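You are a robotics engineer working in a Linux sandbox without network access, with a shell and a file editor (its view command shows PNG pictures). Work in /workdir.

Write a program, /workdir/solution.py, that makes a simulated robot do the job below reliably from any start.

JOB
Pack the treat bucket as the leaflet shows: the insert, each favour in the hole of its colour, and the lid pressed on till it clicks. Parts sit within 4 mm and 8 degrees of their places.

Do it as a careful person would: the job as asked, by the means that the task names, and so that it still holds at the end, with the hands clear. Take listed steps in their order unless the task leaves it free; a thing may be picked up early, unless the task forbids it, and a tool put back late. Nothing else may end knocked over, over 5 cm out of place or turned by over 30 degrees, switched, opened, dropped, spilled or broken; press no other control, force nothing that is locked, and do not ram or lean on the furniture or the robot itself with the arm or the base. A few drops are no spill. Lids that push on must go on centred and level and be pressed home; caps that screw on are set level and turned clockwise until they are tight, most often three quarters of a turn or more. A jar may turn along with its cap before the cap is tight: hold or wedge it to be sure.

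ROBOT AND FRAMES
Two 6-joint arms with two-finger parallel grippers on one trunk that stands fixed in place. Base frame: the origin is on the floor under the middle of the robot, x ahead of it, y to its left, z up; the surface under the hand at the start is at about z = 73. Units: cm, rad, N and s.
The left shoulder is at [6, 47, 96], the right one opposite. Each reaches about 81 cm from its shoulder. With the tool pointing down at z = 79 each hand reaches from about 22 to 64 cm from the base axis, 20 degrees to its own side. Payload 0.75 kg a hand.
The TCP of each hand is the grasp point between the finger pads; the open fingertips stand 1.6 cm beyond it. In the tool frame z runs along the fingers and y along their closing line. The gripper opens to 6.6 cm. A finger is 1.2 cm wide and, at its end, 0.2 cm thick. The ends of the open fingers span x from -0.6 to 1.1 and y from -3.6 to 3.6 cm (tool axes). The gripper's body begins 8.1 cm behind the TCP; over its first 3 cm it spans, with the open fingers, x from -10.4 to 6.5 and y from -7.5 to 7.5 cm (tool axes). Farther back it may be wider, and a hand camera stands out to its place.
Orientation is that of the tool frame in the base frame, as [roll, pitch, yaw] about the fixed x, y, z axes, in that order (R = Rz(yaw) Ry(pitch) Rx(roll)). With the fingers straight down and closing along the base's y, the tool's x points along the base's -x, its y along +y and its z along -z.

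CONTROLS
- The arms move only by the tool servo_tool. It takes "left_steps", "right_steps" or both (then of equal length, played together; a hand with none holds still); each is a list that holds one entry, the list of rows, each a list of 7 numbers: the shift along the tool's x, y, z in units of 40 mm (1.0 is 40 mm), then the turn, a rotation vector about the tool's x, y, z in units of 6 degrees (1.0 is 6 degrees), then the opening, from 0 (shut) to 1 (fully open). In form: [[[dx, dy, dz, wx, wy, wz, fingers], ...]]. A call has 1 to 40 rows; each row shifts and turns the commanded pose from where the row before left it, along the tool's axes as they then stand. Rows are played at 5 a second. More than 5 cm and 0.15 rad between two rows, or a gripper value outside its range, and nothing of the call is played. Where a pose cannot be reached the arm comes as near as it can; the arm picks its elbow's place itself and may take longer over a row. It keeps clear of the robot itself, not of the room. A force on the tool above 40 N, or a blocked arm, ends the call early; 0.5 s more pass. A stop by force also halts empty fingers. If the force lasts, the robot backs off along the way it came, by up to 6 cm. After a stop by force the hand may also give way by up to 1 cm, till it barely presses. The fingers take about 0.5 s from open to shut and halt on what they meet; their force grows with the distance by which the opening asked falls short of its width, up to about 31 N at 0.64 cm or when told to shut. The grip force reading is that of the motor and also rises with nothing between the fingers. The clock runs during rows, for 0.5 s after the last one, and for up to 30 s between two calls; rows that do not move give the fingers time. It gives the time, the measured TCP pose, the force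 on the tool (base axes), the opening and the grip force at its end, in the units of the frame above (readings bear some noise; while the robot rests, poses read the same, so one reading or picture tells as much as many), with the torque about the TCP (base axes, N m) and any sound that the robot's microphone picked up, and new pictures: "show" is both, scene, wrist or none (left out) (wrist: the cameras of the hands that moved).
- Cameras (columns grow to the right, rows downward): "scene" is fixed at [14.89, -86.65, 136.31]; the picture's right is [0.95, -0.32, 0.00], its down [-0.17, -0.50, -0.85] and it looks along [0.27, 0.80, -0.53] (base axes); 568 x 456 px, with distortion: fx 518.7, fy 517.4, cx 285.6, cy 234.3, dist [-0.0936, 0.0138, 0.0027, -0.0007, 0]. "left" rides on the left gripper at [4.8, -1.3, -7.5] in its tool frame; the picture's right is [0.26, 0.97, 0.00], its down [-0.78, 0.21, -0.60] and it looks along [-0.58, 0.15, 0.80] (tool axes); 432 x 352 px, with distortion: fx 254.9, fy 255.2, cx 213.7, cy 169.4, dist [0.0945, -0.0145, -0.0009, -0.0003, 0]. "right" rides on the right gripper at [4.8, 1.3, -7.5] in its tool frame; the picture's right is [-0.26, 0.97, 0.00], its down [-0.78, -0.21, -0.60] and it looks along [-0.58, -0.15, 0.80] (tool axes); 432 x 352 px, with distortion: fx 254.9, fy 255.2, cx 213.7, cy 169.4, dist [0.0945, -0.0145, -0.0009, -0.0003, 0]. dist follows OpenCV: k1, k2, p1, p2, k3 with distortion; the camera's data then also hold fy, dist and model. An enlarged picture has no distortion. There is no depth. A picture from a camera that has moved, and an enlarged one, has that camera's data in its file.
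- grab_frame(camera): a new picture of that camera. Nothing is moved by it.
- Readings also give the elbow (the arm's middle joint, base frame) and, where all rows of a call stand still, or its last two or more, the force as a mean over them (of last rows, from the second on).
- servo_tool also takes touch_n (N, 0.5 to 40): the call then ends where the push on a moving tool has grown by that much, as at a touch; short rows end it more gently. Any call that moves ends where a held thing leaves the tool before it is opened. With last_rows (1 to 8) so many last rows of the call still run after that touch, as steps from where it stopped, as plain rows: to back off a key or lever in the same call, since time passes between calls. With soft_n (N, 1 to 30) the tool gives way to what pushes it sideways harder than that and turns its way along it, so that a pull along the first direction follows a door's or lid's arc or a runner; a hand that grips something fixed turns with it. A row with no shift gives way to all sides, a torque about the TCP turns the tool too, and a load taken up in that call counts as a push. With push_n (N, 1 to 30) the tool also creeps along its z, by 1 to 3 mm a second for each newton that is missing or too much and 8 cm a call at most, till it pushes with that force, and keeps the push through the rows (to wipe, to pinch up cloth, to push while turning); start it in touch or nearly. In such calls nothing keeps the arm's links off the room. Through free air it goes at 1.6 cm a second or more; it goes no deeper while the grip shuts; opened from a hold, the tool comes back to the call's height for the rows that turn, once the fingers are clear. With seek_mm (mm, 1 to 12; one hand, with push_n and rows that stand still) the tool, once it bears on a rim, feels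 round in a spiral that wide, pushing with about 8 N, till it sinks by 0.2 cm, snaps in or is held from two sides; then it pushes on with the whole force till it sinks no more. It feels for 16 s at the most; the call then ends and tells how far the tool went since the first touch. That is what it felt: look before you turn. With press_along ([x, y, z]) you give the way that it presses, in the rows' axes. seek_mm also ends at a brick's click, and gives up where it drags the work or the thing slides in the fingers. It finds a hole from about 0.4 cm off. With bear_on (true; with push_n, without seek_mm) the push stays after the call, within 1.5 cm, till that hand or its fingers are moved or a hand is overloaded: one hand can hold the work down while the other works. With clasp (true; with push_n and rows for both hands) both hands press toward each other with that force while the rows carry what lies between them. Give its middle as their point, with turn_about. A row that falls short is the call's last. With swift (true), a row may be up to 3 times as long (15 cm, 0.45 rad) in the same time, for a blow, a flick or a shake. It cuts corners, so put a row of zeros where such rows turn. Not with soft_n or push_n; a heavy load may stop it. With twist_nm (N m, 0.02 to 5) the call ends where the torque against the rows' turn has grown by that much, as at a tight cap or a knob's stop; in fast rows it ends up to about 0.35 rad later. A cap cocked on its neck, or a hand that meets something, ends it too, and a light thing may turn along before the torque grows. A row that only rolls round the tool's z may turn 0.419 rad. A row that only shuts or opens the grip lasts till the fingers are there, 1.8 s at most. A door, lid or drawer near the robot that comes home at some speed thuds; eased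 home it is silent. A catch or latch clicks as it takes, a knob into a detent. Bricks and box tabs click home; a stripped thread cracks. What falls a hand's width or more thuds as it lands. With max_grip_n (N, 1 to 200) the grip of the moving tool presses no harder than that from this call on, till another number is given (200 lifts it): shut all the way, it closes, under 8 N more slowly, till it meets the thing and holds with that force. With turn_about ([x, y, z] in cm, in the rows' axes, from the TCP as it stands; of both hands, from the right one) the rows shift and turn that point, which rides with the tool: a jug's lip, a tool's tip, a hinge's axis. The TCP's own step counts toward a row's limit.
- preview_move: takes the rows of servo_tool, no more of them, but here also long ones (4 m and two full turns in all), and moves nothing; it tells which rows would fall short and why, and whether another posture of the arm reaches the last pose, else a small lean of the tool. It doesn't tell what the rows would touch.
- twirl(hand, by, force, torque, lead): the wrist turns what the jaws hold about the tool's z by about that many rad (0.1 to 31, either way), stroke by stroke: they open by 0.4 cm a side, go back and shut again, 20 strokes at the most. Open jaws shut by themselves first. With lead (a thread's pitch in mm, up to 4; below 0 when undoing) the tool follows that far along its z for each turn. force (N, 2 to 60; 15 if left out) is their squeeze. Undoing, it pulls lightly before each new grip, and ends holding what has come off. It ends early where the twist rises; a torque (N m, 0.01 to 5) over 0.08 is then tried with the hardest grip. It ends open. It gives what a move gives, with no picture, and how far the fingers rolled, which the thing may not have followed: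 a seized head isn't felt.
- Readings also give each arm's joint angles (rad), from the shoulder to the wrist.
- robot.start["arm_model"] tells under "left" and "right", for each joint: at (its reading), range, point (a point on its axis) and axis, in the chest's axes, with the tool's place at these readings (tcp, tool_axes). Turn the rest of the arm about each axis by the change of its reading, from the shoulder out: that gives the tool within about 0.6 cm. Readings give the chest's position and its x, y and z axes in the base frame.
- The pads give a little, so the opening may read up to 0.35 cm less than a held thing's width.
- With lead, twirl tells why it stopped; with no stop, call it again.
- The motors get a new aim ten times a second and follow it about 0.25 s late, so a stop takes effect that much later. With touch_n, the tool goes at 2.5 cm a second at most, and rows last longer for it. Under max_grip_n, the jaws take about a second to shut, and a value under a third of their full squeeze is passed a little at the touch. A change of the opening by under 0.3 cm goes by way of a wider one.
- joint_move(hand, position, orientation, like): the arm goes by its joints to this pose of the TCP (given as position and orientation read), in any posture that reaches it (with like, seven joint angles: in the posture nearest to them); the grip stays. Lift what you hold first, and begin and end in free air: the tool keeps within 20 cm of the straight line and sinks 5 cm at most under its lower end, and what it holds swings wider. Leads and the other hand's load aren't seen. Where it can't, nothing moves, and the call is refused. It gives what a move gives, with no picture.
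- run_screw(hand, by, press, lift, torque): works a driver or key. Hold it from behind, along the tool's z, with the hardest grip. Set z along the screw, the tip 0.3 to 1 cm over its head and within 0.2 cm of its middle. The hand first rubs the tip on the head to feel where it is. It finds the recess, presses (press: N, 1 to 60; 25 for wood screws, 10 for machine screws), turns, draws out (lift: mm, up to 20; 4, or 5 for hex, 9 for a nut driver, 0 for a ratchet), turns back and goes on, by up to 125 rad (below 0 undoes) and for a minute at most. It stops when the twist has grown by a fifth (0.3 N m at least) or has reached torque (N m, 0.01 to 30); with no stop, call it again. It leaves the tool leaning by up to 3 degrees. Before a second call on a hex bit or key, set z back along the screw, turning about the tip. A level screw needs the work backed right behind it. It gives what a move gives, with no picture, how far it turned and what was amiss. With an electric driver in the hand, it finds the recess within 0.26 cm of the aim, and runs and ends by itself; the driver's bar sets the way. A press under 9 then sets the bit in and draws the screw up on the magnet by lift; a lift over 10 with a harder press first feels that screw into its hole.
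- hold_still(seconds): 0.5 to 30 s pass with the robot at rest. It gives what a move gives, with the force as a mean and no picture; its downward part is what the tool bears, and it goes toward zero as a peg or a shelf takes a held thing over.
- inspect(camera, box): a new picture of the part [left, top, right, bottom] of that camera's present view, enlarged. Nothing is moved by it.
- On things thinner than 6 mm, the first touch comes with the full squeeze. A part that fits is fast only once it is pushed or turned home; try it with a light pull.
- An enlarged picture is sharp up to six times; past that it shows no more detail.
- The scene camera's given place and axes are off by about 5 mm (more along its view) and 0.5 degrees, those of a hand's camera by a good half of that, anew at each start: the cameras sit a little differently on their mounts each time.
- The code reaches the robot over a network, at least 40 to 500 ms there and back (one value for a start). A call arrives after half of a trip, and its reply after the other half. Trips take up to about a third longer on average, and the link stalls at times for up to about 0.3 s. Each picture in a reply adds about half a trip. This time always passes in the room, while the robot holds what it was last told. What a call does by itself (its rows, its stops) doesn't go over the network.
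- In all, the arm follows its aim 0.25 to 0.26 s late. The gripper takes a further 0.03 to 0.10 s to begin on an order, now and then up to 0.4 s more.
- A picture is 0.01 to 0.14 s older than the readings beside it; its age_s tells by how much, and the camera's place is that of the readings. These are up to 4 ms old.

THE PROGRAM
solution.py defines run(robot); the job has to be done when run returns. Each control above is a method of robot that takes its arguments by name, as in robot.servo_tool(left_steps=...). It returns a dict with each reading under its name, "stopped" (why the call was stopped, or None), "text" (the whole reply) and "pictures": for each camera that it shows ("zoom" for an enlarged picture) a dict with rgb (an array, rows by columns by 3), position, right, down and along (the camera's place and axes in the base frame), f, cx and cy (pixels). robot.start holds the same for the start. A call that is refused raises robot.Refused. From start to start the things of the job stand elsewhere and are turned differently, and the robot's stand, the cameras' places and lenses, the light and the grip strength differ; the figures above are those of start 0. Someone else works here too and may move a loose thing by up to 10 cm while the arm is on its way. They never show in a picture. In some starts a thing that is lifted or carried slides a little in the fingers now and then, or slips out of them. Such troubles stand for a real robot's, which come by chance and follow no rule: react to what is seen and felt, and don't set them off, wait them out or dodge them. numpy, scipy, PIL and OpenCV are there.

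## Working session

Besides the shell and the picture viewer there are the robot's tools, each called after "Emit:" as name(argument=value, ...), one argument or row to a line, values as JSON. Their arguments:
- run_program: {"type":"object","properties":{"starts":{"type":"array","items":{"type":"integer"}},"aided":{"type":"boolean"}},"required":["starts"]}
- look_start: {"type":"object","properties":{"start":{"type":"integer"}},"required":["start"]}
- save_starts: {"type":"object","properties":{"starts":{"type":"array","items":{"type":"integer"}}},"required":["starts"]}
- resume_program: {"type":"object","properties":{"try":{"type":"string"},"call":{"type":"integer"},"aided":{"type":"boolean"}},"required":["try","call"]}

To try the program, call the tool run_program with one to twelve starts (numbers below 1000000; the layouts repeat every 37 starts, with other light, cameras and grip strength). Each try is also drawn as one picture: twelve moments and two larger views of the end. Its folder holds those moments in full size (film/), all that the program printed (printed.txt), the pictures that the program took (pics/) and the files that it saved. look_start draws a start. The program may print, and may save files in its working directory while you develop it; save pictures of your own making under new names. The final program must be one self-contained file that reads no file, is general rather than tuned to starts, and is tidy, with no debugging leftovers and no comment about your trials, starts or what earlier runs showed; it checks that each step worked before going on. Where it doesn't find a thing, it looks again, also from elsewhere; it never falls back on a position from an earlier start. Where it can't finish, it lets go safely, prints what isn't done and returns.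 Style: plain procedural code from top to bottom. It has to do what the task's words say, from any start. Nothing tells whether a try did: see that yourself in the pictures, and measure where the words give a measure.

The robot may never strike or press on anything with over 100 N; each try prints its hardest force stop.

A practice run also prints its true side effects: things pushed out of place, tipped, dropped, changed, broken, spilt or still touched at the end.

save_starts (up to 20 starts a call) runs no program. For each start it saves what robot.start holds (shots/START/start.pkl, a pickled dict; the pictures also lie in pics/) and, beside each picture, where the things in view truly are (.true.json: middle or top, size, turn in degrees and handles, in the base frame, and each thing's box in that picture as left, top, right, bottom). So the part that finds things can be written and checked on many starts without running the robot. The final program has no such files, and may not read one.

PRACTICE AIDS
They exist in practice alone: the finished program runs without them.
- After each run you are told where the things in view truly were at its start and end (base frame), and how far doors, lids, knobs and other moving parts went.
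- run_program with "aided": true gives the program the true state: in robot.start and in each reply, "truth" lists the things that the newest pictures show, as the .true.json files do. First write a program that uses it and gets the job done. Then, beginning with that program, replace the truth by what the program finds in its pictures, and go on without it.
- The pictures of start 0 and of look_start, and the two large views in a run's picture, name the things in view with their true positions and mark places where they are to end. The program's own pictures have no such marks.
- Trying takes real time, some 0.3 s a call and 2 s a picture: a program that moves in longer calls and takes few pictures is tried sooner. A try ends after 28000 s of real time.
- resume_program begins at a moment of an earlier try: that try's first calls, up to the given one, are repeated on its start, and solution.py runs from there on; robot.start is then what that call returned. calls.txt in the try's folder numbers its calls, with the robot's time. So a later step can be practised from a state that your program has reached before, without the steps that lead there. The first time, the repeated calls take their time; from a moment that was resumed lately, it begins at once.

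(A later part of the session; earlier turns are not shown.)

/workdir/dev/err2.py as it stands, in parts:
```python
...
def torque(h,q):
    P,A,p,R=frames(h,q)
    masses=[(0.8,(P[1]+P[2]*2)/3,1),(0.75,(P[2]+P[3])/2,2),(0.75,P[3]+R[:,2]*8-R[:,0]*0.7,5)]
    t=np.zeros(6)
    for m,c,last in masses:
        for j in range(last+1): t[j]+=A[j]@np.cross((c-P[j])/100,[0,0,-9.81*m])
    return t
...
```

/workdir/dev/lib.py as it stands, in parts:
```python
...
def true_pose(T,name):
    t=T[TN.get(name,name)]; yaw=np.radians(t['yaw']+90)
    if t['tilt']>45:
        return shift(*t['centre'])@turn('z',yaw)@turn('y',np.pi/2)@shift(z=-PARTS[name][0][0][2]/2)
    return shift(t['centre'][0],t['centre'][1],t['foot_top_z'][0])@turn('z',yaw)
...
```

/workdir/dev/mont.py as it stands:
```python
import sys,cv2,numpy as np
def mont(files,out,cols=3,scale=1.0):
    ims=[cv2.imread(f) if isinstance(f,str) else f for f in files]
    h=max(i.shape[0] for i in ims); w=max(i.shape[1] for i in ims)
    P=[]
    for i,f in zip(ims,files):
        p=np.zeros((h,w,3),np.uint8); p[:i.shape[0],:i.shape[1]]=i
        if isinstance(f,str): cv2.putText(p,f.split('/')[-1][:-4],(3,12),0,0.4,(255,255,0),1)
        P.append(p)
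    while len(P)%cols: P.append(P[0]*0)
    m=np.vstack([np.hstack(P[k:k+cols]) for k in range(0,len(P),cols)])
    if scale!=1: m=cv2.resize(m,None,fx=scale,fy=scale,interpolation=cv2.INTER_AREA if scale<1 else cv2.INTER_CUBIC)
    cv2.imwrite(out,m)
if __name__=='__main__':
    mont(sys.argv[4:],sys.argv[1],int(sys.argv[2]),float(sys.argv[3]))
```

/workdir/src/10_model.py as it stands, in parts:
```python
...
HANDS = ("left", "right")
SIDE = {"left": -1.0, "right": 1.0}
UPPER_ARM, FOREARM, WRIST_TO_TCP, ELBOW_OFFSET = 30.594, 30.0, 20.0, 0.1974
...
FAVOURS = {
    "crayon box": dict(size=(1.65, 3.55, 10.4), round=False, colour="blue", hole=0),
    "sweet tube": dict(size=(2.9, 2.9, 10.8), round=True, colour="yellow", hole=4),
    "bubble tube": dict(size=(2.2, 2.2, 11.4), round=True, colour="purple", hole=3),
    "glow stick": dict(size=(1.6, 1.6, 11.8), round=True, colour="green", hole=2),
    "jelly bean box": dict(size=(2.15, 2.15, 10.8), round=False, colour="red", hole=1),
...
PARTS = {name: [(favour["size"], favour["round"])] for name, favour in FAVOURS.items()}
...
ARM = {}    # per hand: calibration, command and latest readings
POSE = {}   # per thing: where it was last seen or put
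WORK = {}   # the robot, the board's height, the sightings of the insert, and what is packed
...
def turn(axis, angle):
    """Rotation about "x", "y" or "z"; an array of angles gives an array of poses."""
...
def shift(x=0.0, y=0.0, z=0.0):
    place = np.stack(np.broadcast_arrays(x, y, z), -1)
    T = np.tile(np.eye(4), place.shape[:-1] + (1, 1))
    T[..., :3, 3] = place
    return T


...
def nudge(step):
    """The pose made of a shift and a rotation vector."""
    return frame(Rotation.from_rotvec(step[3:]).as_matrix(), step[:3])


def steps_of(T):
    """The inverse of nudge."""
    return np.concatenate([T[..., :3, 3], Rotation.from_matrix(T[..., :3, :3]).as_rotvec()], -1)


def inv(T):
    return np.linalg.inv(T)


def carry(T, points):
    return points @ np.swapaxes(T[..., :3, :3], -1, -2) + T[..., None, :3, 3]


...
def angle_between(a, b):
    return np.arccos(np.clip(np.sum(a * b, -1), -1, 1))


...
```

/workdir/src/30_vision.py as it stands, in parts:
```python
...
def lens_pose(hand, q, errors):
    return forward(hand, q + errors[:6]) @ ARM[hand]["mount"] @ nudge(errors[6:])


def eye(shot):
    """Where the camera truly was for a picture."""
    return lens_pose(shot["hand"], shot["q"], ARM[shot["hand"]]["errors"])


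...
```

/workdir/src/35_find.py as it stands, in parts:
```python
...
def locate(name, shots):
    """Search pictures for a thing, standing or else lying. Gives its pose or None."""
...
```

Emit:
run_program(
  starts=[2,6,8,14,17,21,27,28,31,36],
  aided=true,
)

```text
start 2: the program ran to its end; ended at 141 s after 50 calls; force stops 0; side effects: none; picture: runs/009_start2/film.png
truly, at the start (base frame, cm): treat bucket middle [43.1, -18.9, 81.1], turned -90.0 degrees; card insert middle [38.8, 2.6, 79.9], turned -65.0 degrees; bubble tube middle [53.7, -3.7, 79.8], turned -90.0 degrees; sweet tube middle [52.9, 31.3, 74.5], turned -178.0 degrees; crayon box middle [61.7, 23.7, 79.1], turned -62.0 degrees; jelly bean box middle [53.8, 2.1, 79.5], turned -90.0 degrees; glow stick middle [53.9, 13.7, 80.0], turned -90.0 degrees; bucket lid middle [38.9, -41.3, 75.8], turned 110.0 degrees; favour holder middle [53.8, 8.2, 74.5], turned -90.0 degrees; bucket kit board middle [51.1, -19.0, 73.4], turned -90.0 degrees
truly, at the end (base frame, cm): treat bucket middle [43.1, -18.9, 81.1], turned -90.0 degrees; card insert middle [38.8, 2.6, 79.9], turned -65.0 degrees; bubble tube middle [53.7, -3.7, 79.8], turned -90.0 degrees; sweet tube middle [52.9, 31.3, 74.5], turned -178.0 degrees; crayon box middle [61.7, 23.7, 79.1], turned -62.0 degrees; jelly bean box middle [53.8, 2.1, 79.5], turned -90.0 degrees; glow stick middle [53.9, 13.7, 80.0], turned -90.0 degrees; bucket lid middle [38.9, -41.3, 75.8], turned 110.0 degrees; winding peg middle [46.5, 52.8, 76.1], turned -90.0 degrees; winding peg middle [46.5, 57.2, 76.1], turned -90.0 degrees; winding peg middle [51.0, 52.8, 76.1], turned -90.0 degrees; winding peg middle [51.0,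 57.2, 76.1], turned -90.0 degrees; spool spindle middle [55.5, 52.8, 79.0], turned -90.0 degrees; ball of twine middle [37.6, -70.5, 76.6], turned -83.0 degrees; crank handle middle [55.5, 57.2, 77.3], turned -90.0 degrees; cauldron shade middle [47.5, -67.5, 74.6], turned -90.0 degrees

start 6: the program ran to its end; ended at 129 s after 51 calls; force stops 0; side effects: none; picture: runs/009_start6/film.png
truly, at the start (base frame, cm): treat bucket middle [44.0, -19.5, 81.1], turned -90.0 degrees; card insert middle [39.5, 2.0, 79.9], turned -65.0 degrees; bubble tube middle [54.5, -4.2, 79.8], turned -90.0 degrees; sweet tube middle [63.3, 10.0, 79.3], turned -102.0 degrees; crayon box middle [45.5, 19.6, 79.1], turned 63.0 degrees; jelly bean box middle [54.5, 1.6, 79.5], turned -90.0 degrees; glow stick middle [54.5, 13.2, 80.0], turned -90.0 degrees; bucket lid middle [40.0, -46.7, 75.8], turned 0.0 degrees; bucket kit board middle [52.0, -19.5, 73.4], turned -90.0 degrees; leaflet middle [70.4, -19.5, 87.2], turned -90.0 degrees; favour holder middle [54.5, 7.6, 74.5], turned -90.0 degrees
truly, at the end (base frame, cm): treat bucket middle [44.0, -19.5, 81.1], turned -90.0 degrees; card insert middle [39.5, 2.0, 79.9], turned -65.0 degrees; bubble tube middle [54.5, -4.2, 79.8], turned -90.0 degrees; sweet tube middle [63.3, 10.0, 79.3], turned -102.0 degrees; crayon box middle [45.5, 19.6, 79.1], turned 63.0 degrees; jelly bean box middle [54.5, 1.6, 79.5], turned -90.0 degrees; glow stick middle [54.5, 13.2, 80.0], turned -90.0 degrees; bucket lid middle [40.0, -46.7, 75.8], turned 0.0 degrees; winding peg middle [51.5, 52.8, 76.1], turned -90.0 degrees; winding peg middle [51.5, 57.2, 76.1], turned -90.0 degrees; ball of twine middle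 [40.7, -70.7, 76.6], turned -109.0 degrees

start 8: the program ran to its end; ended at 160 s after 52 calls; force stops 0; side effects: none; picture: runs/009_start8/film.png
truly, at the start (base frame, cm): treat bucket middle [35.0, -15.3, 81.1], turned -18.0 degrees; card insert middle [32.1, 16.9, 79.9], turned 160.0 degrees; bubble tube middle [49.5, 0.8, 79.8], turned -90.0 degrees; sweet tube middle [58.9, 35.3, 74.5], turned -7.0 degrees; crayon box middle [57.4, 10.9, 79.1], turned -114.0 degrees; jelly bean box middle [49.5, 6.6, 79.5], turned -90.0 degrees; glow stick middle [49.5, 18.2, 80.0], turned -90.0 degrees; bucket lid middle [42.6, -40.5, 75.8], turned -175.0 degrees; bucket kit board middle [47.0, -14.5, 73.4], turned -90.0 degrees; favour holder middle [49.5, 12.6, 74.5], turned -90.0 degrees; leaflet middle [65.4, -14.5, 87.2], turned -90.0 degrees
truly, at the end (base frame, cm): treat bucket middle [35.0, -15.3, 81.1], turned -18.0 degrees; card insert middle [32.1, 16.9, 79.9], turned 160.0 degrees; bubble tube middle [49.5, 0.8, 79.8], turned -90.0 degrees; sweet tube middle [58.9, 35.3, 74.5], turned -7.0 degrees; crayon box middle [57.4, 10.9, 79.1], turned -114.0 degrees; jelly bean box middle [49.5, 6.6, 79.5], turned -90.0 degrees; glow stick middle [49.5, 18.2, 80.0], turned -90.0 degrees; bucket lid middle [42.6, -40.5, 75.8], turned -175.0 degrees; ball of twine middle [32.1, -65.0, 76.6], turned -106.0 degrees; winding peg middle [46.5, 57.8, 76.1], turned -90.0 degrees; winding peg middle [46.5, 62.2, 76.1], turned -90.0 degrees; winding peg middle [51.0, 57.8, 76.1], turned -90.0 degrees; winding peg middle [51.0, 62.2, 76.1], turned -90.0 degrees; cauldron shade middle [47.5, -62.5, 74.6], turned -90.0 degrees; spool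 spindle middle [55.5, 57.8, 79.0], turned -90.0 degrees; crank handle middle [55.5, 62.2, 77.3], turned -90.0 degrees

start 14: the program ran to its end; ended at 142 s after 53 calls; force stops 0; side effects: none; picture: runs/009_start14/film.png
truly, at the start (base frame, cm): treat bucket middle [42.8, -22.7, 81.1], turned 88.0 degrees; card insert middle [37.1, -1.9, 79.9], turned 67.0 degrees; bubble tube middle [54.5, -4.2, 79.8], turned -90.0 degrees; sweet tube middle [60.7, 21.0, 79.3], turned -24.0 degrees; crayon box middle [49.8, 31.4, 74.8], turned 0.0 degrees; jelly bean box middle [54.5, 1.6, 79.5], turned -90.0 degrees; glow stick middle [54.5, 13.2, 80.0], turned -90.0 degrees; bucket lid middle [45.0, -45.7, 75.8], turned 94.0 degrees; bucket kit board middle [52.0, -19.5, 73.4], turned -90.0 degrees; winding peg middle [56.0, 57.2, 76.1], turned -90.0 degrees; winding peg middle [56.0, 52.8, 76.1], turned -90.0 degrees; favour holder middle [54.5, 7.7, 74.5], turned -90.0 degrees; crank handle middle [60.5, 57.2, 77.3], turned -90.0 degrees; leaflet middle [70.4, -19.5, 87.2], turned -90.0 degrees
truly, at the end (base frame, cm): treat bucket middle [42.8, -22.7, 81.1], turned 88.0 degrees; card insert middle [37.1, -1.9, 79.9], turned 67.0 degrees; bubble tube middle [54.5, -4.2, 79.8], turned -90.0 degrees; sweet tube middle [60.7, 21.0, 79.3], turned -24.0 degrees; crayon box middle [49.8, 31.4, 74.8], turned 0.0 degrees; jelly bean box middle [54.5, 1.6, 79.5], turned -90.0 degrees; glow stick middle [54.5, 13.2, 80.0], turned -90.0 degrees; bucket lid middle [45.0, -45.7, 75.8], turned 94.0 degrees; winding peg middle [51.5, 52.8, 76.1], turned -90.0 degrees; winding peg middle [51.5, 57.2, 76.1], turned -90.0 degrees; ball of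 twine middle [35.1, -71.7, 76.6], turned -80.0 degrees; winding peg middle [56.0, 52.8, 76.1], turned -90.0 degrees; winding peg middle [56.0, 57.2, 76.1], turned -90.0 degrees; spool spindle middle [60.5, 52.8, 79.0], turned -90.0 degrees; crank handle middle [60.5, 57.2, 77.3], turned -90.0 degrees

start 17: the program ran to its end; ended at 164 s after 53 calls; force stops 0; side effects: none; picture: runs/009_start17/film.png
truly, at the start (base frame, cm): treat bucket middle [37.9, -4.4, 81.1], turned 159.0 degrees; card insert middle [36.4, 19.6, 79.9], turned -7.0 degrees; bubble tube middle [53.5, 12.1, 79.8], turned -90.0 degrees; sweet tube middle [48.4, 34.7, 79.3], turned 79.0 degrees; crayon box middle [42.1, 37.4, 79.1], turned -12.0 degrees; jelly bean box middle [53.5, 17.9, 79.5], turned -90.0 degrees; glow stick middle [53.6, 29.5, 80.0], turned -90.0 degrees; bucket lid middle [36.3, -26.9, 75.8], turned -90.0 degrees; bucket kit board middle [51.0, -3.1, 73.4], turned -90.0 degrees; favour holder middle [53.6, 24.0, 74.5], turned -90.0 degrees
truly, at the end (base frame, cm): treat bucket middle [37.9, -4.4, 81.1], turned 159.0 degrees; card insert middle [36.4, 19.6, 79.9], turned -7.0 degrees; bubble tube middle [53.5, 12.1, 79.8], turned -90.0 degrees; sweet tube middle [48.4, 34.7, 79.3], turned 79.0 degrees; crayon box middle [42.1, 37.4, 79.1], turned -12.0 degrees; jelly bean box middle [53.5, 17.9, 79.5], turned -90.0 degrees; glow stick middle [53.6, 29.5, 80.0], turned -90.0 degrees; bucket lid middle [36.3, -26.9, 75.8], turned -90.0 degrees; ball of twine middle [36.0, -56.3, 76.6], turned -78.0 degrees; cauldron shade middle [52.5, -52.5, 74.6], turned -90.0 degrees; pumpkin shade middle [51.5, -59.8, 74.9], turned -70.0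 degrees; winding peg middle [51.5, 67.8, 76.1], turned -90.0 degrees; ghost shade middle [60.0, -52.7, 75.2], turned -60.0 degrees; favour holder middle [53.6, 24.0, 74.5], turned -90.0 degrees

start 21: the program ran to its end; ended at 157 s after 51 calls; force stops 0; side effects: none; picture: runs/009_start21/film.png
truly, at the start (base frame, cm): treat bucket middle [41.1, -24.5, 81.1], turned 3.0 degrees; card insert middle [27.5, 11.9, 79.9], turned 67.0 degrees; bubble tube middle [44.6, -7.0, 79.8], turned -88.0 degrees; sweet tube middle [52.5, 7.8, 79.3], turned -165.0 degrees; crayon box middle [52.4, 14.2, 79.1], turned -69.0 degrees; jelly bean box middle [44.4, -1.2, 79.5], turned -88.0 degrees; glow stick middle [44.1, 10.4, 80.0], turned -88.0 degrees; bucket lid middle [29.9, -47.2, 75.8], turned -74.0 degrees; favour holder middle [44.3, 4.9, 74.5], turned -88.0 degrees; leaflet middle [60.9, -21.8, 87.2], turned -88.0 degrees; bucket kit board middle [42.6, -22.4, 73.4], turned -88.0 degrees
truly, at the end (base frame, cm): treat bucket middle [41.1, -24.5, 81.1], turned 3.0 degrees; card insert middle [27.5, 11.9, 79.9], turned 67.0 degrees; bubble tube middle [44.6, -7.0, 79.8], turned -88.0 degrees; sweet tube middle [52.5, 7.8, 79.3], turned -165.0 degrees; crayon box middle [52.4, 14.2, 79.1], turned -69.0 degrees; jelly bean box middle [44.4, -1.2, 79.5], turned -88.0 degrees; glow stick middle [44.1, 10.4, 80.0], turned -88.0 degrees; bucket lid middle [29.9, -47.2, 75.8], turned -74.0 degrees; winding peg middle [41.5, 47.8, 76.1], turned -90.0 degrees; winding peg middle [41.5, 52.2, 76.1], turned -90.0 degrees; winding peg middle [46.0, 47.8, 76.1], turned -90.0 degrees; winding peg middle [46.0, 52.2, 76.1], turned -90.0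 degrees; spool spindle middle [50.5, 47.8, 79.0], turned -90.0 degrees; crank handle middle [50.5, 52.2, 77.3], turned -90.0 degrees; ball of twine middle [28.4, -73.6, 76.6], turned -70.0 degrees; bucket kit board middle [42.6, -22.4, 73.4], turned -88.0 degrees

start 27: the program ran to its end; ended at 158 s after 52 calls; force stops 0; side effects: none; picture: runs/009_start27/film.png
truly, at the start (base frame, cm): treat bucket middle [33.4, -3.6, 81.1], turned 99.0 degrees; card insert middle [34.2, 19.8, 79.9], turned -165.0 degrees; bubble tube middle [49.5, 10.8, 79.8], turned -90.0 degrees; sweet tube middle [41.9, 45.6, 74.4], turned 179.0 degrees; crayon box middle [50.3, 45.3, 73.8], turned 4.0 degrees; jelly bean box middle [49.5, 16.6, 79.5], turned -90.0 degrees; glow stick middle [49.5, 28.2, 80.0], turned -90.0 degrees; bucket lid middle [39.9, -29.5, 75.8], turned 77.0 degrees; bucket kit board middle [47.0, -4.5, 73.4], turned -90.0 degrees; leaflet middle [65.4, -4.5, 87.2], turned -90.0 degrees; favour holder middle [49.5, 22.6, 74.5], turned -90.0 degrees; winding peg middle [46.5, 67.8, 76.1], turned -90.0 degrees; winding peg middle [51.0, 67.8, 76.1], turned -90.0 degrees; spool spindle middle [55.5, 67.8, 79.0], turned -90.0 degrees
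truly, at the end (base frame, cm): treat bucket middle [33.4, -3.6, 81.1], turned 99.0 degrees; card insert middle [34.2, 19.8, 79.9], turned -165.0 degrees; bubble tube middle [49.5, 10.8, 79.8], turned -90.0 degrees; sweet tube middle [41.9, 45.6, 74.4], turned 179.0 degrees; crayon box middle [50.3, 45.3, 73.8], turned 4.0 degrees; jelly bean box middle [49.5, 16.6, 79.5], turned -90.0 degrees; glow stick middle [49.5, 28.2, 80.0], turned -90.0 degrees; bucket lid middle [39.9, -29.5, 75.8], turned 77.0 degrees; ball of twine middle [31.3, -55.9, 76.6], turned -111.0 degrees; cauldron shade middle [47.5, -52.5, 74.6], turned -90.0 degrees; pumpkin shade middle [46.5, -59.8, 74.9], turned -70.0 degrees; ghost shade middle [55.0, -52.7, 75.2], turned -60.0 degrees; winding peg middle [46.5, 67.8, 76.1], turned -90.0 degrees; cauldron shade middle [54.0, -59.9, 74.6], turned -90.0 degrees; favour holder middle [49.5, 22.6, 74.5], turned -90.0 degrees; winding peg middle [51.0, 67.8, 76.1], turned -90.0 degrees

start 28: the program ran to its end; ended at 151 s after 51 calls; force stops 0; side effects: none; picture: runs/009_start28/film.png
truly, at the start (base frame, cm): treat bucket middle [34.2, -13.3, 81.1], turned -82.0 degrees; card insert middle [34.9, 22.7, 79.9], turned -116.0 degrees; bubble tube middle [51.3, 1.8, 79.8], turned -89.0 degrees; sweet tube middle [30.6, 1.6, 79.3], turned -139.0 degrees; crayon box middle [37.3, 4.3, 79.1], turned 165.0 degrees; jelly bean box middle [51.1, 7.6, 79.5], turned -89.0 degrees; glow stick middle [50.9, 19.2, 80.0], turned -89.0 degrees; bucket lid middle [44.0, -43.3, 75.8], turned 89.0 degrees; favour holder middle [51.0, 13.6, 74.5], turned -89.0 degrees; bucket kit board middle [49.1, -13.6, 73.4], turned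 -89.0 degrees; leaflet middle [67.5, -13.2, 87.2], turned -89.0 degrees
truly, at the end (base frame, cm): treat bucket middle [34.2, -13.3, 81.1], turned -82.0 degrees; card insert middle [34.9, 22.7, 79.9], turned -116.0 degrees; bubble tube middle [51.3, 1.8, 79.8], turned -89.0 degrees; sweet tube middle [30.6, 1.6, 79.3], turned -139.0 degrees; crayon box middle [37.3, 4.3, 79.1], turned 165.0 degrees; jelly bean box middle [51.1, 7.6, 79.5], turned -89.0 degrees; glow stick middle [50.9, 19.2, 80.0], turned -89.0 degrees; bucket lid middle [44.0, -43.3, 75.8], turned 89.0 degrees; ball of twine middle [29.1, -66.0, 76.6], turned -116.0 degrees; winding peg middle [46.5, 57.8, 76.1], turned -90.0 degrees; cauldron shade middle [47.5, -62.5, 74.6], turned -90.0 degrees; spool spindle middle [55.5, 57.8, 79.0], turned -90.0 degrees; pumpkin shade middle [46.5, -69.8, 74.9], turned -70.0 degrees; ghost shade middle [55.0, -62.7, 75.2], turned -60.0 degrees

start 31: the program ran to its end; ended at 148 s after 52 calls; force stops 0; side effects: none; picture: runs/009_start31/film.png
truly, at the start (base frame, cm): treat bucket middle [41.6, -13.5, 81.1], turned -11.0 degrees; card insert middle [38.1, 16.1, 79.9], turned 126.0 degrees; bubble tube middle [54.3, 1.3, 79.8], turned -90.0 degrees; sweet tube middle [36.3, 1.0, 79.3], turned -85.0 degrees; crayon box middle [59.3, 28.9, 79.1], turned -117.0 degrees; jelly bean box middle [54.3, 7.1, 79.5], turned -90.0 degrees; glow stick middle [54.3, 18.7, 80.0], turned -90.0 degrees; bucket lid middle [42.7, -45.9, 75.8], turned -16.0 degrees; favour holder middle [54.3, 13.1, 74.5], turned -90.0 degrees; bucket kit board middle [51.8, -14.0, 73.4], turned -90.0 degrees
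truly, at the end (base frame, cm): treat bucket middle [41.6, -13.5, 81.1], turned -11.0 degrees; card insert middle [38.1, 16.1, 79.9], turned 126.0 degrees; bubble tube middle [54.3, 1.3, 79.8], turned -90.0 degrees; sweet tube middle [36.3, 1.0, 79.3], turned -85.0 degrees; crayon box middle [59.3, 28.9, 79.1], turned -117.0 degrees; jelly bean box middle [54.3, 7.1, 79.5], turned -90.0 degrees; glow stick middle [54.3, 18.7, 80.0], turned -90.0 degrees; bucket lid middle [42.7, -45.9, 75.8], turned -16.0 degrees; ball of twine middle [39.0, -65.8, 76.6], turned -82.0 degrees; winding peg middle [51.5, 57.8, 76.1], turned -90.0 degrees; winding peg middle [51.5, 62.2, 76.1], turned -90.0 degrees; cauldron shade middle [52.5, -62.5, 74.6], turned -90.0 degrees; winding peg middle [56.0, 57.8, 76.1], turned -90.0 degrees; winding peg middle [56.0, 62.2, 76.1], turned -90.0 degrees

start 36: the program ran to its end; ended at 147 s after 49 calls; force stops 0; side effects: none; picture: runs/009_start36/film.png
truly, at the start (base frame, cm): treat bucket middle [47.2, -11.4, 81.1], turned -89.0 degrees; card insert middle [41.1, 9.5, 79.9], turned 180.0 degrees; bubble tube middle [57.6, 3.9, 79.8], turned -89.0 degrees; sweet tube middle [60.6, -3.2, 79.3], turned -94.0 degrees; crayon box middle [41.2, 22.7, 79.1], turned -150.0 degrees; jelly bean box middle [57.6, 9.7, 79.5], turned -89.0 degrees; glow stick middle [57.5, 21.3, 80.0], turned -89.0 degrees; bucket lid middle [49.0, -40.9, 75.8], turned -18.0 degrees; bucket kit board middle [55.2, -11.4, 73.4], turned -89.0 degrees; leaflet middle [73.6, -11.2, 87.2], turned -89.0 degrees
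truly, at the end (base frame, cm): treat bucket middle [47.2, -11.4, 81.1], turned -89.0 degrees; card insert middle [41.1, 9.5, 79.9], turned 180.0 degrees; bubble tube middle [57.6, 3.9, 79.8], turned -89.0 degrees; sweet tube middle [60.6, -3.2, 79.3], turned -94.0 degrees; crayon box middle [41.2, 22.7, 79.1], turned -150.0 degrees; jelly bean box middle [57.6, 9.7, 79.5], turned -89.0 degrees; glow stick middle [57.5, 21.3, 80.0], turned -89.0 degrees; bucket lid middle [49.0, -40.9, 75.8], turned -18.0 degrees; ball of twine middle [38.1, -61.5, 76.6], turned -109.0 degrees; cauldron shade middle [52.5, -62.5, 74.6], turned -90.0 degrees
```

```bash
cd /workdir && cat > dev/rl.py <<'E'
from lib import *
import lib
QUIET=[True]
def dbg(*a):
    if not QUIET[0]: print(*a)
lib.dbg=dbg
def load(run):
    d=run if os.path.isdir(run) else glob.glob(f'/workdir/runs/{run}')[-1]
    L=pickle.load(open(d+'/log.pkl','rb')); ARM.update(L['arm']); WORK.update(L['work']); POSE.clear()
    for s in L['shots']: s['maps']={}
    n=int(d.rstrip('/').split('start')[-1]); L['n']=n; L['dir']=d
    L['T0']={t['name']:t for f in glob.glob(f'/workdir/shots/{n%37}/pics/*.true.json') for t in json.load(open(f))['things']}
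    return L
def err(n,P,T):
    if P is None: return 'NONE'
    h=PARTS[n][0][0][2]/2 if n in FAVOURS else 0; c=np.array([[0,0,h]])
    e=(carry(P,c)-carry(T,c))[0]; a=np.degrees(angle_between(P[:3,2],T[:3,2])); y=''
    if n=='insert' or not PARTS[n][0][1]:
        m=360 if n=='insert' else 90 if 'jelly' in n else 180; y=' y%.0f'%((np.degrees(steps_of(inv(T)@P)[5])+m/2)%m-m/2)
    return '%.1f/%.1f t%.0f%s'%(np.hypot(*e[:2]),e[2],a,y)
E
cat > dev/t5.py <<'E'
from rl import *
for d in sorted(glob.glob('runs/009_*')):
    L=load(d); S=L['shots'][:8]; t=time.time(); o=[]
    sup=[]; lib.dbg=lambda *a: sup.append(a[-1])
    P=L['shots'][-1]['pose']['insert']; o.append('ins '+err('insert',P,true_pose(L['T0'],'insert')))
    for n in ['holder','bucket','lid',*FAVOURS]:
        P=locate(n,S); o.append(n[:3]+' '+err(n,P,true_pose(L['T0'],n))+' s%.2f'%sup[-1])
    print(L['n'],'z%.2f'%WORK['board_z'],len(WORK['sightings']),' | '.join(o),'%.0fs'%(time.time()-t))
E
python dev/t5.py; cat runs/009_start6/dbg.txt | cut -c1-200
```

```text
14 z73.82 14 ins 0.4/-0.1 t0 y1 | hol 0.5/-0.2 t1 y1 s0.84 | buc 0.4/-0.3 t2 s0.97 | lid 0.5/-0.3 t1 s0.67 | cra 0.4/0.6 t170 y-14 s0.63 | swe 0.6/-0.3 t0 s0.66 | bub 0.5/-0.3 t1 s0.47 | glo 0.5/-0.1 t0 s0.64 | jel 0.5/-0.2 t0 y3 s0.53 9s
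17 z73.99 14 ins 0.6/0.1 t0 y-1 | hol 0.7/0.1 t1 y-1 s0.71 | buc NONE s0.00 | lid 0.3/0.2 t2 s0.64 | cra 0.9/0.0 t0 y-1 s0.88 | swe 0.9/-0.0 t0 s0.79 | bub 0.7/0.1 t0 s0.48 | glo 0.8/0.1 t1 s0.72 | jel 0.7/0.0 t0 y-1 s0.60 5s
2 z73.86 14 ins 0.2/-0.0 t0 y-1 | hol 0.3/-0.1 t0 y-1 s0.81 | buc 0.4/-0.1 t1 s0.97 | lid 0.3/-0.2 t2 s0.79 | cra 0.4/-0.1 t0 y-4 s0.64 | swe 0.4/-0.3 t179 s0.91 | bub 0.2/-0.2 t0 s0.51 | glo 0.2/-0.1 t0 s0.70 | jel 0.1/-0.2 t1 y1 s0.52 8s
21 z73.88 14 ins 0.4/-0.0 t0 y1 | hol 0.6/0.0 t0 y0 s0.77 | buc 0.9/-0.0 t1 s0.98 | lid 0.9/-0.2 t1 s0.76 | cra 0.5/-0.1 t0 y-1 s0.86 | swe 0.5/0.1 t0 s0.74 | bub 0.7/-0.0 t0 s0.53 | glo 58.6/-0.2 t1 s0.72 | jel 0.6/-0.1 t0 y1 s0.48 7s
27 z73.81 14 ins 0.6/-0.1 t0 y-1 | hol 0.6/-0.2 t0 y-0 s0.84 | buc 0.6/-0.2 t1 s0.93 | lid 0.3/-0.4 t0 s0.72 | cra 0.8/-0.3 t1 y7 s0.60 | swe 0.6/0.1 t179 s0.93 | bub 0.6/-0.3 t0 s0.41 | glo 0.7/-0.3 t1 s0.75 | jel 0.6/-0.4 t0 y-0 s0.53 9s
28 z73.68 14 ins 0.4/-0.2 t0 y-1 | hol 0.7/-0.3 t1 y-1 s0.79 | buc NONE s0.23 | lid 0.4/-0.2 t1 s0.78 | cra 0.4/-0.1 t1 y-2 s0.81 | swe 0.3/0.0 t0 s0.87 | bub 0.5/-0.2 t0 s0.57 | glo 0.7/-0.2 t0 s0.70 | jel 0.6/-0.3 t0 y-15 s0.49 7s
31 z73.74 14 ins 0.5/-0.2 t0 y-1 | hol 0.6/-0.3 t0 y-0 s0.78 | buc NONE s0.00 | lid 0.4/-0.2 t1 s0.76 | cra 0.8/-0.5 t1 y-3 s0.54 | swe 0.5/-0.2 t0 s0.70 | bub 0.6/-0.4 t0 s0.50 | glo 0.7/-0.3 t1 s0.73 | jel 0.7/-0.3 t2 y-22 s0.52 8s
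[18 28s] locate insert [40.15  1.39 74.47] [0.01 0.04 1.  ] 0.46
[20 32s] locate insert [40.86  1.04 74.77] [0.02 0.04 1.  ] 0.87
[20 32s] calib left 0.87 [0.04] [40.5   2.4  73.86]
[22 40s] locate insert [39.44  1.51 74.42] [0.   0.04 1.  ] 0.88
[22 40s] calib left 0.88 [0.53 0.49] [39.39  2.18 73.83]
[24 44s] locate insert [39.38  2.32 73.67] [-0.01 -0.    1.  ] 0.94
[24 44s] calib left 0.94 [0.54 0.28 0.42] [39.24  2.33 73.91]
[27 54s] locate insert [39.36  2.54 73.94] [-0.01 -0.    1.  ] 0.93
[27 54s] calib left 0.93 [0.68 0.57 0.82 0.57] [39.25  2.33 73.92]
[29 59s] locate insert [39.15  2.49 73.87] [ 0. -0.  1.] 0.85
[29 59s] calib left 0.85 [0.87 0.71 1.01 0.47 0.6 ] [39.29  2.3  73.91]
[31 61s] locate insert [39.26  2.41 73.86] [ 0. -0.  1.] 0.88
[31 61s] calib left 0.88 [0.99 0.62 0.99 0.64 0.58 0.45] [39.31  2.3  74.  ]
[33 65s] locate insert [39.26  2.27 74.04] [0. 0. 1.] 0.93
[33 65s] calib left 0.92 [0.99 0.59 0.98 0.78 0.67 0.41 0.57] [39.33  2.3  74.04]
[36 75s] locate insert [40.39  2.05 75.95] [-0.04  0.05  1.  ] 0.90
[36 75s] calib right 0.90 [0.99 0.59 0.98 0.78 0.66 0.4  0.56 0.05] [39.76  2.63 74.05]
[38 83s] locate insert [40.95  2.22 74.23] [-0.02 -0.02  1.  ] 0.95
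[38 83s] calib right 0.95 [1.   0.58 0.98 0.78 0.67 0.41 0.57 0.2  0.24] [39.08  2.12 74.03]
[40 86s] locate insert [38.94  2.08 73.82] [0. 0. 1.] 0.93
[40 86s] calib right 0.93 [0.95 0.63 0.99 0.74 0.69 0.45 0.62 0.44 0.6  0.62] [39.21  2.22 73.98]
[42 90s] locate insert [39.23  2.27 74.07] [-0. -0.  1.] 0.49
[44 98s] locate insert [39.38  2.32 73.99] [-0.   -0.01  1.  ] 0.95
[44 98s] calib right 0.95 [0.98 0.66 1.   0.72 0.73 0.52 0.66 0.99 0.54 0.53 0.72] [39.2   2.21 73.91]
[46 101s] locate insert [39.25  2.14 73.94] [-0. -0.  1.] 0.96
[46 101s] calib right 0.96 [1.01 0.72 1.   0.71 0.77 0.6  0.7  0.88 0.72 0.62 0.71 0.67] [39.24  2.24 73.86]
[48 105s] locate insert [39.17  2.31 73.9 ] [ 0. -0.  1.] 0.94
[48 105s] calib right 0.93 [1.01 0.75 1.   0.71 0.78 0.63 0.72 0.79 0.97 0.8  0.62 0.6  0.45] [39.26  2.25 73.83]
[50 111s] locate insert [39.26  2.26 73.79] [-0. -0.  1.] 0.90
[50 111s] calib right 0.90 [1.02 0.78 1.01 0.71 0.8  0.66 0.74 0.87 0.88 0.67 0.59 0.67 0.54 0.57] [39.24  2.24 73.81]
[50 111s] left [ 0.12  0.12 -0.16 -1.04  1.71 -3.14] [ 0.02 -0.08 -0.22] [0.18 0.08 0.11] 73.81
[50 111s] right [-0.11  0.1   0.26  1.74 -1.37  3.89] [ 0.07 -0.1   0.56] [-0.12  0.22  0.22] 73.81
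[50 111s] locate holder [ 19.99 -10.2   73.81] [-0.  0.  1.] 0.33
[50 111s] locate bucket [ 44.   -19.06  73.82] [-0.01 -0.01  1.  ] 0.94
[50 111s] locate lid [ 40.18 -46.56  73.4 ] [-0.02 -0.02  1.  ] 0.79
[50 111s] locate crayon box [45.3  19.76 73.68] [-0.01  0.    1.  ] 0.73
[50 111s] locate sweet tube [63.04 10.19 73.78] [-0.01  0.01  1.  ] 0.55
[50 111s] locate bubble tube [54.54 -3.87 73.79] [-0.02 -0.    1.  ] 0.40
[50 111s] locate glow stick [54.21 13.46 74.04] [-0.  0.  1.] 0.66
[50 111s] locate jelly bean box [54.35  1.93 73.89] [-0. -0.  1.] 0.53Traceback (most recent call last):
  File "/workdir/dev/t5.py", line 7, in <module>
    P=locate(n,S); o.append(n[:3]+' '+err(n,P,true_pose(L['T0'],n))+' s%.2f'%sup[-1])
                                              ~~~~~~~~~^^^^^^^^^^^
  File "/workdir/dev/lib.py", line 8, in true_pose
    t=T[TN.get(name,name)]; yaw=np.radians(t['yaw']+90)
      ~^^^^^^^^^^^^^^^^^^^
KeyError: 'favour holder'
```

```bash
cd /workdir && cat >> dev/rl.py <<'E'
_load=load
def load(run):
    L=_load(run)
    for t in L['start'].get('truth') or []: L['T0'][t['name']]=t
    b=L['T0']['bucket kit board']
    if 'favour holder' not in L['T0']:
        c=(shift(*b['centre'])@turn('z',np.radians(b['yaw']+90))@shift(2.5,27.15))[:3,3]
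        L['T0']['favour holder']=dict(b,centre=c,foot_top_z=[73.9,75.1])
    return L
E
cat > dev/t6.py <<'E'
from rl import *
import err2
D=[]
for d in sorted(glob.glob('runs/009_*')):
    L=load(d); T=true_pose(L['T0'],'insert')
    for h in HANDS:
        S=[s for s in WORK['sightings'] if s[0]==h]
        D.append(dict(n=L['n'],h=h,T=T,q=np.array([s[1] for s in S]),seen=np.array([s[2] for s in S]),doubt=np.array([s[4] for s in S]),arm=dict(ARM[h]),tq=np.array([err2.torque(h,s[1]) for s in S])))
pickle.dump(D,open('out/cal.pkl','wb'))
def res(e,x,gl=None):
    ARM[e['h']]=e['arm']; seen=e['seen'].copy(); q=e['q']
    if gl is not None:
        seen=seen@shift(z=5.5); seen[:,:3,3]*=1+gl[0]; seen=seen@shift(z=-5.5-gl[1]); q=q+gl[2:8]*e['tq']+gl[8:14]*np.tanh(e['tq']/0.03)
    return steps_of(inv(e['T']@nudge(np.r_[x[12:14],0,0,0,x[14]]))@lens_pose(e['h'],q,x[:12])@seen)
sig=np.r_[[0.04]*6,.3,.3,.5,[.005]*3,.03,.03,.005]; W=np.array([.04,.04,.04,.002,.002,.002])
def solve(e,gl=None): return least_squares(lambda x:np.r_[(res(e,x,gl)/W).ravel(),x/sig],e.get('x',np.zeros(15)),x_scale=sig)
if __name__=='__main__':
  for e in D:
    e['x']=x=solve(e).x; r=res(e,x); print(e['n'],e['h'][0],np.degrees(x[:6]),x[6:9],np.degrees(x[9:12]),'rms',r[:,:3].std(0),np.degrees(r[:,3:].std(0)))
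  from scipy.sparse import lil_matrix
  for name,use in [('none',[]),('scale,h',[0,1]),('+comp',[0,1,3,4,5,6,7]),('+play',[0,1,9,10,11,12,13]),('all',[0,1,3,4,5,6,7,9,10,11,12,13])]:
    gl=np.zeros(14)
    for it in range(3):
        A=[];b=[];c=0
        for e in D:
            r=solve(e,gl); e['x']=r.x; c+=r.cost
            J=np.array([np.r_[((res(e,r.x,gl+1e-5*np.eye(14)[k])-res(e,r.x,gl))/W).ravel()/1e-5,np.zeros(15)] for k in use]).T
            if use: A.append(J-r.jac@np.linalg.lstsq(r.jac,J,rcond=None)[0]); b.append(r.fun)
        if use: A=np.vstack(A); gl[use]-=np.linalg.lstsq(A,np.concatenate(b),rcond=None)[0]
    print(name,'cost %.0f'%c,'scale%% %.2f h %.2f'%(100*gl[0],gl[1]),np.degrees(gl[2:8]),np.degrees(gl[8:]),'\n   sd',np.degrees(np.std([e['x'][:6] for e in D],0)),'mean',np.degrees(np.mean([e['x'][:6] for e in D],0)),np.std([e['x'][6:9] for e in D],0),np.mean([e['x'][6:9] for e in D],0))
E
python dev/t6.py
```

```text
14 l [-0.05 -0.07  0.15 -1.04  0.96 -1.65] [-0.26 -0.13  0.62] [0.04 0.05 0.1 ] rms [0.07 0.03 0.06] [0.13 0.23 0.03]
14 r [-1.27 -0.23  0.36  3.94 -0.34 -3.15] [-0.28 -0.12  0.08] [ 0.06 -0.01 -0.04] rms [0.06 0.04 0.03] [0.08 0.1  0.08]
17 l [ 1.24 -0.12  0.52 -1.16 -2.78 -3.01] [-0.02 -0.01 -0.17] [-0.22  0.1   0.14] rms [0.05 0.06 0.07] [0.08 0.16 0.17]
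17 r [ 0.25 -0.03 -0.2  -0.11 -0.36 -1.91] [-0.03  0.1   0.21] [-0.42 -0.17 -0.16] rms [0.04 0.02 0.03] [0.14 0.05 0.04]
2 l [ 0.44  0.21 -0.53 -0.26 -0.32 -0.59] [-0.13 -0.01  0.09] [-0.05 -0.02  0.01] rms [0.02 0.02 0.03] [0.07 0.12 0.05]
2 r [-0.92  0.28  0.14  1.32  0.42  0.38] [-0.04  0.1  -0.03] [-0.01  0.    0.01] rms [0.03 0.04 0.04] [0.09 0.12 0.06]
21 l [-0.43 -0.27  0.3   0.94  0.08 -0.29] [-0.04  0.29  0.19] [-0.28 -0.01  0.  ] rms [0.02 0.03 0.01] [0.1  0.08 0.06]
21 r [-0.08 -0.27  0.45  2.34 -3.26 -0.95] [ 0.19  0.02 -0.  ] [-0.17  0.13  0.06] rms [0.04 0.05 0.05] [0.06 0.09 0.1 ]
27 l [ 0.43 -0.04  0.7   0.65 -2.73 -1.96] [-0.31 -0.11 -0.03] [0.3  0.14 0.17] rms [0.05 0.04 0.08] [0.13 0.15 0.17]
27 r [ 0.68  0.09  0.27 -2.5   0.4   2.38] [ 0.07 -0.04 -0.32] [0.29 0.06 0.08] rms [0.03 0.02 0.02] [0.06 0.07 0.04]
28 l [ 2.01  0.33  0.2  -4.01 -2.61 -1.11] [ 0.09 -0.01  0.03] [-0.18  0.19  0.15] rms [0.08 0.08 0.06] [0.18 0.13 0.05]
28 r [-0.35  0.26 -0.45  0.34  1.8  -0.19] [-0.31  0.3   0.33] [0.11 0.28 0.23] rms [0.03 0.03 0.03] [0.09 0.08 0.06]
31 l [ 1.51  0.39  0.12 -3.12 -2.36  1.24] [ 0.58 -0.15 -0.23] [ 0.43 -0.15 -0.19] rms [0.07 0.08 0.07] [0.13 0.23 0.11]
31 r [-0.05  0.3  -0.54 -0.09  1.28 -4.92] [ 0.06  0.04 -0.01] [ 0.09 -0.01 -0.11] rms [0.02 0.01 0.02] [0.08 0.06 0.06]
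36 l [ 0.14  0.58 -0.7  -2.47  3.06  0.36] [ 0.23 -0.15  0.2 ] [-0.13  0.01 -0.02] rms [0.07 0.05 0.15] [0.06 0.13 0.12]
36 r [ 0.49  0.55 -0.48 -2.7   1.15  1.33] [-0.3  -0.35 -0.38] [ 0.12 -0.15 -0.06] rms [0.08 0.04 0.08] [0.15 0.07 0.06]
6 l [ 0.04  0.21 -0.47 -0.98  1.82 -3.25] [ 0.02 -0.11 -0.16] [0.18 0.08 0.12] rms [0.04 0.04 0.07] [0.12 0.17 0.05]
6 r [-0.45  0.17  0.18  1.74 -1.29  3.89] [ 0.06 -0.04  0.46] [-0.13  0.24  0.25] rms [0.05 0.03 0.03] [0.08 0.11 0.05]
8 l [-1.59 -0.04 -0.23  1.95  2.49 -1.2 ] [-0.21 -0.17  0.44] [-0.2   0.03  0.07] rms [0.06 0.07 0.04] [0.1  0.08 0.14]
8 r [-2.19 -0.29  0.67  4.43  1.09 -1.25] [0.03 0.   0.76] [ 0.04 -0.01 -0.04] rms [0.03 0.05 0.08] [0.14 0.2  0.08]
none cost 1095 scale% 0.00 h 0.00 [0. 0. 0. 0. 0. 0.] [0. 0. 0. 0. 0. 0.] 
   sd [0.98 0.26 0.43 2.23 1.84 2.02] mean [-0.01  0.1   0.02 -0.04 -0.07 -0.79] [0.21 0.15 0.3 ] [-0.03 -0.03  0.1 ]
scale,h cost 1083 scale% 0.28 h -0.05 [0. 0. 0. 0. 0. 0.] [0. 0. 0. 0. 0. 0.] 
   sd [0.98 0.26 0.43 2.23 1.84 2.01] mean [-0.01  0.12  0.04 -0.04 -0.1  -0.79] [0.22 0.15 0.3 ] [-0.03 -0.02  0.03]
+comp cost 1058 scale% 0.30 h -0.11 [ 0.    0.   -0.04  0.18  0.01  0.8 ] [0. 0. 0. 0. 0. 0.] 
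   sd [0.98 0.26 0.42 2.22 1.83 2.01] mean [-0.01  0.09  0.22 -0.04 -0.1  -0.79] [0.22 0.15 0.3 ] [-0.03 -0.05  0.07]
+play cost 1044 scale% 0.29 h -0.08 [0. 0. 0. 0. 0. 0.] [ 0.    0.15  0.05  0.04 -0.02  0.03] 
   sd [0.98 0.26 0.42 2.22 1.85 2.01] mean [-0.01 -0.04  0.   -0.04 -0.08 -0.79] [0.22 0.15 0.3 ] [-0.03 -0.04  0.05]
all cost 1039 scale% 0.31 h -0.10 [ 0.    0.   -0.01  0.09  0.1   9.73] [ 0.    0.15  0.09  0.03 -0.03 -0.36] 
   sd [0.98 0.26 0.42 2.22 1.84 2.01] mean [-0.01 -0.05  0.   -0.04 -0.09 -0.79] [0.22 0.15 0.3 ] [-0.03 -0.05  0.06]
```

```bash
cd /workdir && cat > dev/t7.py <<'E'
from rl import *
D=pickle.load(open('out/cal.pkl','rb'))
def fw(h,q,E):
    s=SIDE[h]; q=q.T
    return (shift(*ARM[h]["shoulder"])@nudge(E[0]) @ turn("z", s * q[0])@nudge(E[1]) @ turn("y", q[1] + ELBOW_OFFSET) @ shift(z=UPPER_ARM)@nudge(E[2])
            @ turn("y", q[2] - ELBOW_OFFSET) @ shift(z=FOREARM)@nudge(E[3]) @ turn("z", s * q[3])@nudge(E[4]) @ turn("y", q[4])@nudge(E[5])
            @ turn("z", s * q[5])@nudge(E[6]) @ shift(z=WRIST_TO_TCP))
def res(e,x,idx):
    ARM[e['h']]=e['arm']; E=np.zeros(60); E[idx]=x[15:]; q=e['q']+x[:6]+E[42:48]*(e['q']-e['q'].mean(0))+E[48:54]*e['tq']+E[54:60]*np.tanh(e['tq']/0.05)
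    seen=e['seen']@shift(z=5.5); seen[:,:3,3]*=1.003; seen=seen@shift(z=-5.45)
    return steps_of(inv(e['T']@nudge(np.r_[x[12:14],0,0,0,x[14]]))@fw(e['h'],q,E[:42].reshape(7,6))@e['arm']['mount']@nudge(x[6:12])@seen)
sig=np.r_[[0.04]*6,.3,.3,.5,[.005]*3,.03,.03,.005]; W=np.array([.04,.04,.04,.002,.002,.002])
SG=np.r_[np.tile([.5]*3+[.03]*3,7),[.03]*6,.01,.01,.01,.05,.05,.1,[.02]*6]
def solve(e,idx):
    s=np.r_[sig,SG[idx]]; return least_squares(lambda x:np.r_[(res(e,x,idx)/W).ravel(),x/s],np.zeros(len(s)),x_scale=s,max_nfev=6)
names=[f'E{i}.{a}' for i in range(7) for a in ('x','y','z','rx','ry','rz')]+[f'{k}{i}' for k in('gain','comp','play') for i in range(6)]
if __name__=='__main__':
  R=[solve(e,list(range(60))) for e in D]
  base=[]
  for e in D:
    r=solve(e,[]); x=np.r_[r.x,np.zeros(60)]; f=lambda x:(res(e,x,list(range(60)))/W).ravel(); f0=f(x)
    J=np.array([(f(x+1e-6*np.eye(75)[k])-f0)/1e-6 for k in range(75)]).T; s=np.r_[sig,SG]
    base.append((J*s,f0-J@x))
  def nll(idx):
    c=0
    for A,b in base:
        A=A[:,list(range(15))+[15+k for k in idx]]; C=np.eye(len(b))+A@A.T; c+=0.5*b@np.linalg.solve(C,b)+0.5*np.linalg.slogdet(C)[1]
    return c
  use=[]
  for it in range(5):
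    c=sorted((nll(use+[k]),k) for k in range(60) if k not in use); print('%.0f'%nll(use),[(names[k],round(v)) for v,k in c[:6]]); use.append(c[0][1])
E
python dev/t7.py
```

```text
1899 [('E0.x', 1329), ('E0.y', 1433), ('E1.x', 1594), ('E3.z', 1661), ('E4.z', 1661), ('gain1', 1685)]
1329 [('E0.ry', 1267), ('E4.y', 1305), ('E5.y', 1305), ('E0.rx', 1326), ('play1', 1328), ('comp0', 1329)]
1267 [('E0.rx', 1257), ('play1', 1265), ('comp0', 1267), ('play0', 1267), ('E6.rz', 1268), ('E5.rz', 1268)]
1257 [('play1', 1252), ('comp0', 1257), ('play0', 1257), ('E6.rz', 1258), ('E5.rz', 1258), ('E4.rz', 1258)]
1252 [('comp0', 1252), ('play0', 1252), ('E6.rz', 1253), ('E5.rz', 1253), ('E3.rz', 1253), ('E4.rz', 1253)]
```

```bash
cd /workdir && cat > dev/t8.py <<'E'
from t7 import *
for e in D:
    r=solve(e,[0,1,3,4]); x=r.x; rr=res(e,x,[0,1,3,4])
    print(e['n'],e['h'][0],e['arm']['shoulder'],'E0',x[15:17],np.degrees(x[17:]),'q',np.degrees(x[:6]),x[6:9],'rms',rr[:,:3].std(0),np.degrees(rr[:,3:].std(0)))
for n in (8,28,31): 
    s=pickle.load(open(f'shots/{n}/start.pkl','rb')); print(s['chest position'],s['chest axes'],s['arm_model']['left']['point'][:2],s['arm_model']['right']['point'][:2])
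E
python dev/t8.py
```

```text
14 l [ 6. 47. 96.] E0 [ 0.71 -0.03] [0.43 0.29] q [ 0.51 -0.71  0.4  -1.04  0.99 -1.64] [-0.26 -0.1   0.46] rms [0.04 0.03 0.03] [0.11 0.2  0.05]
14 r [  6. -47.  96.] E0 [-0.27 -0.06] [-0.05  0.06] q [-1.47 -0.21  0.23  3.94 -0.33 -3.23] [-0.28 -0.13  0.05] rms [0.05 0.03 0.02] [0.07 0.1  0.08]
17 l [ 6. 47. 96.] E0 [-0.75 -0.06] [0.04 0.11] q [ 0.5  -0.22  0.24 -1.16 -2.68 -2.94] [-0.02 -0.17 -0.09] rms [0.03 0.01 0.03] [0.08 0.12 0.09]
17 r [  6. -47.  96.] E0 [ 0.02 -0.27] [-0.36  0.34] q [ 0.35 -0.44 -0.37 -0.19 -0.31 -2.07] [-0.06  0.05  0.24] rms [0.01 0.01 0.02] [0.05 0.06 0.03]
2 l [ 6. 47. 96.] E0 [-0.59 -0.23] [0.09 0.2 ] q [-0.2   0.11 -0.66 -0.31 -0.3  -0.74] [-0.11 -0.03  0.05] rms [0.02 0.02 0.01] [0.08 0.07 0.04]
2 r [  6. -47.  96.] E0 [ 0.5  -0.39] [ 0.01 -0.22] q [-0.28  0.48  0.12  1.37  0.36  0.61] [-0.01  0.11 -0.11] rms [0.04 0.03 0.02] [0.09 0.1  0.04]
21 l [ 6. 47. 96.] E0 [0.36 0.2 ] [-0.02 -0.07] q [ 0.14 -0.2   0.34  0.94  0.01 -0.2 ] [-0.05  0.29  0.1 ] rms [0.03 0.03 0.01] [0.09 0.08 0.05]
21 r [  6. -47.  96.] E0 [-1.01 -0.04] [-0.03 -0.03] q [-0.89 -0.15  0.2   2.33 -3.28 -1.03] [ 0.16 -0.    0.04] rms [0.02 0.02 0.02] [0.05 0.05 0.1 ]
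27 l [ 6. 47. 96.] E0 [-0.69 -0.05] [ 0.22 -0.01] q [-0.21  0.01  0.23  0.65 -2.49 -1.68] [-0.34 -0.24  0.1 ] rms [0.02 0.04 0.04] [0.06 0.1  0.04]
27 r [  6. -47.  96.] E0 [0.24 0.02] [-0.31 -0.1 ] q [ 0.89 -0.2   0.37 -2.44  0.42  2.61] [ 0.1  -0.03 -0.43] rms [0.02 0.02 0.02] [0.04 0.06 0.02]
28 l [ 6. 47. 96.] E0 [-0.67 -0.15] [ 0.23 -0.33] q [ 1.41  0.39  0.07 -3.91 -2.61 -0.66] [-0.04 -0.17  0.05] rms [0.07 0.06 0.03] [0.06 0.08 0.06]
28 r [  6. -47.  96.] E0 [0.18 0.02] [-0.23  0.36] q [-0.27 -0.24 -0.23  0.27  1.78 -0.44] [-0.33  0.29  0.27] rms [0.02 0.03 0.02] [0.05 0.04 0.06]
31 l [ 6. 47. 96.] E0 [-0.64 -0.03] [ 0.43 -0.72] q [ 1.24  0.5   0.12 -3.03 -2.52  2.18] [ 0.33 -0.42 -0.21] rms [0.04 0.03 0.02] [0.07 0.1  0.04]
31 r [  6. -47.  96.] E0 [0.09 0.03] [-0.09  0.11] q [ 0.    0.17 -0.49 -0.1   1.28 -4.97] [ 0.05  0.05 -0.11] rms [0.03 0.01 0.03] [0.07 0.06 0.06]
36 l [ 6. 47. 96.] E0 [ 0.69 -0.64] [0.55 0.17] q [ 0.33 -0.06 -0.21 -2.46  3.07  0.69] [ 0.15  0.04 -0.17] rms [0.03 0.02 0.02] [0.05 0.1  0.09]
36 r [  6. -47.  96.] E0 [0.85 0.1 ] [-0.2  -0.31] q [ 1.12  0.32 -0.06 -2.56  1.15  1.71] [-0.3  -0.27 -0.62] rms [0.03 0.04 0.03] [0.08 0.04 0.05]
6 l [ 6. 47. 96.] E0 [ 0.44 -0.15] [0.42 0.44] q [ 0.26 -0.45 -0.3  -0.99  1.89 -3.33] [ 0.03 -0.06 -0.33] rms [0.02 0.01 0.02] [0.11 0.12 0.06]
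6 r [  6. -47.  96.] E0 [-0.06  0.08] [-0.02  0.15] q [-0.57  0.1   0.18  1.72 -1.29  3.76] [ 0.05 -0.02  0.37] rms [0.04 0.02 0.04] [0.07 0.11 0.04]
8 l [ 6. 47. 96.] E0 [0.9  0.22] [-0.01 -0.12] q [-0.41  0.02  0.09  2.    2.28 -1.14] [-0.26 -0.06  0.2 ] rms [0.04 0.04 0.02] [0.04 0.06 0.02]
8 r [  6. -47.  96.] E0 [ 0.38 -0.31] [-0.09 -0.99] q [-1.67  0.18  0.53  4.67  0.96 -0.16] [0.14 0.05 0.63] rms [0.02 0.02 0.03] [0.04 0.07 0.06]
[-0.01, 0.01, 96.02] [[1.0, 0.0, 0.0], [0.0, 1.0, 0.0], [0.0, 0.0, 1.0]] [[6.0, 47.0, -4.8], [6.0, 47.0, 0.0]] [[6.0, -47.0, -4.81], [6.0, -47.0, 0.0]]
[-0.0, 0.0, 96.02] [[1.0, 0.0, 0.0], [0.0, 1.0, 0.0], [0.0, 0.0, 1.0]] [[6.0, 47.0, -4.8], [6.0, 47.0, 0.0]] [[6.0, -47.0, -4.81], [6.0, -47.0, 0.0]]
[-0.0, 0.0, 96.0] [[1.0, 0.0, 0.0], [0.0, 1.0, 0.0], [0.0, 0.0, 1.0]] [[6.0, 47.0, -4.8], [6.0, 47.0, 0.0]] [[6.0, -47.0, -4.8], [6.0, -47.0, 0.0]]
```

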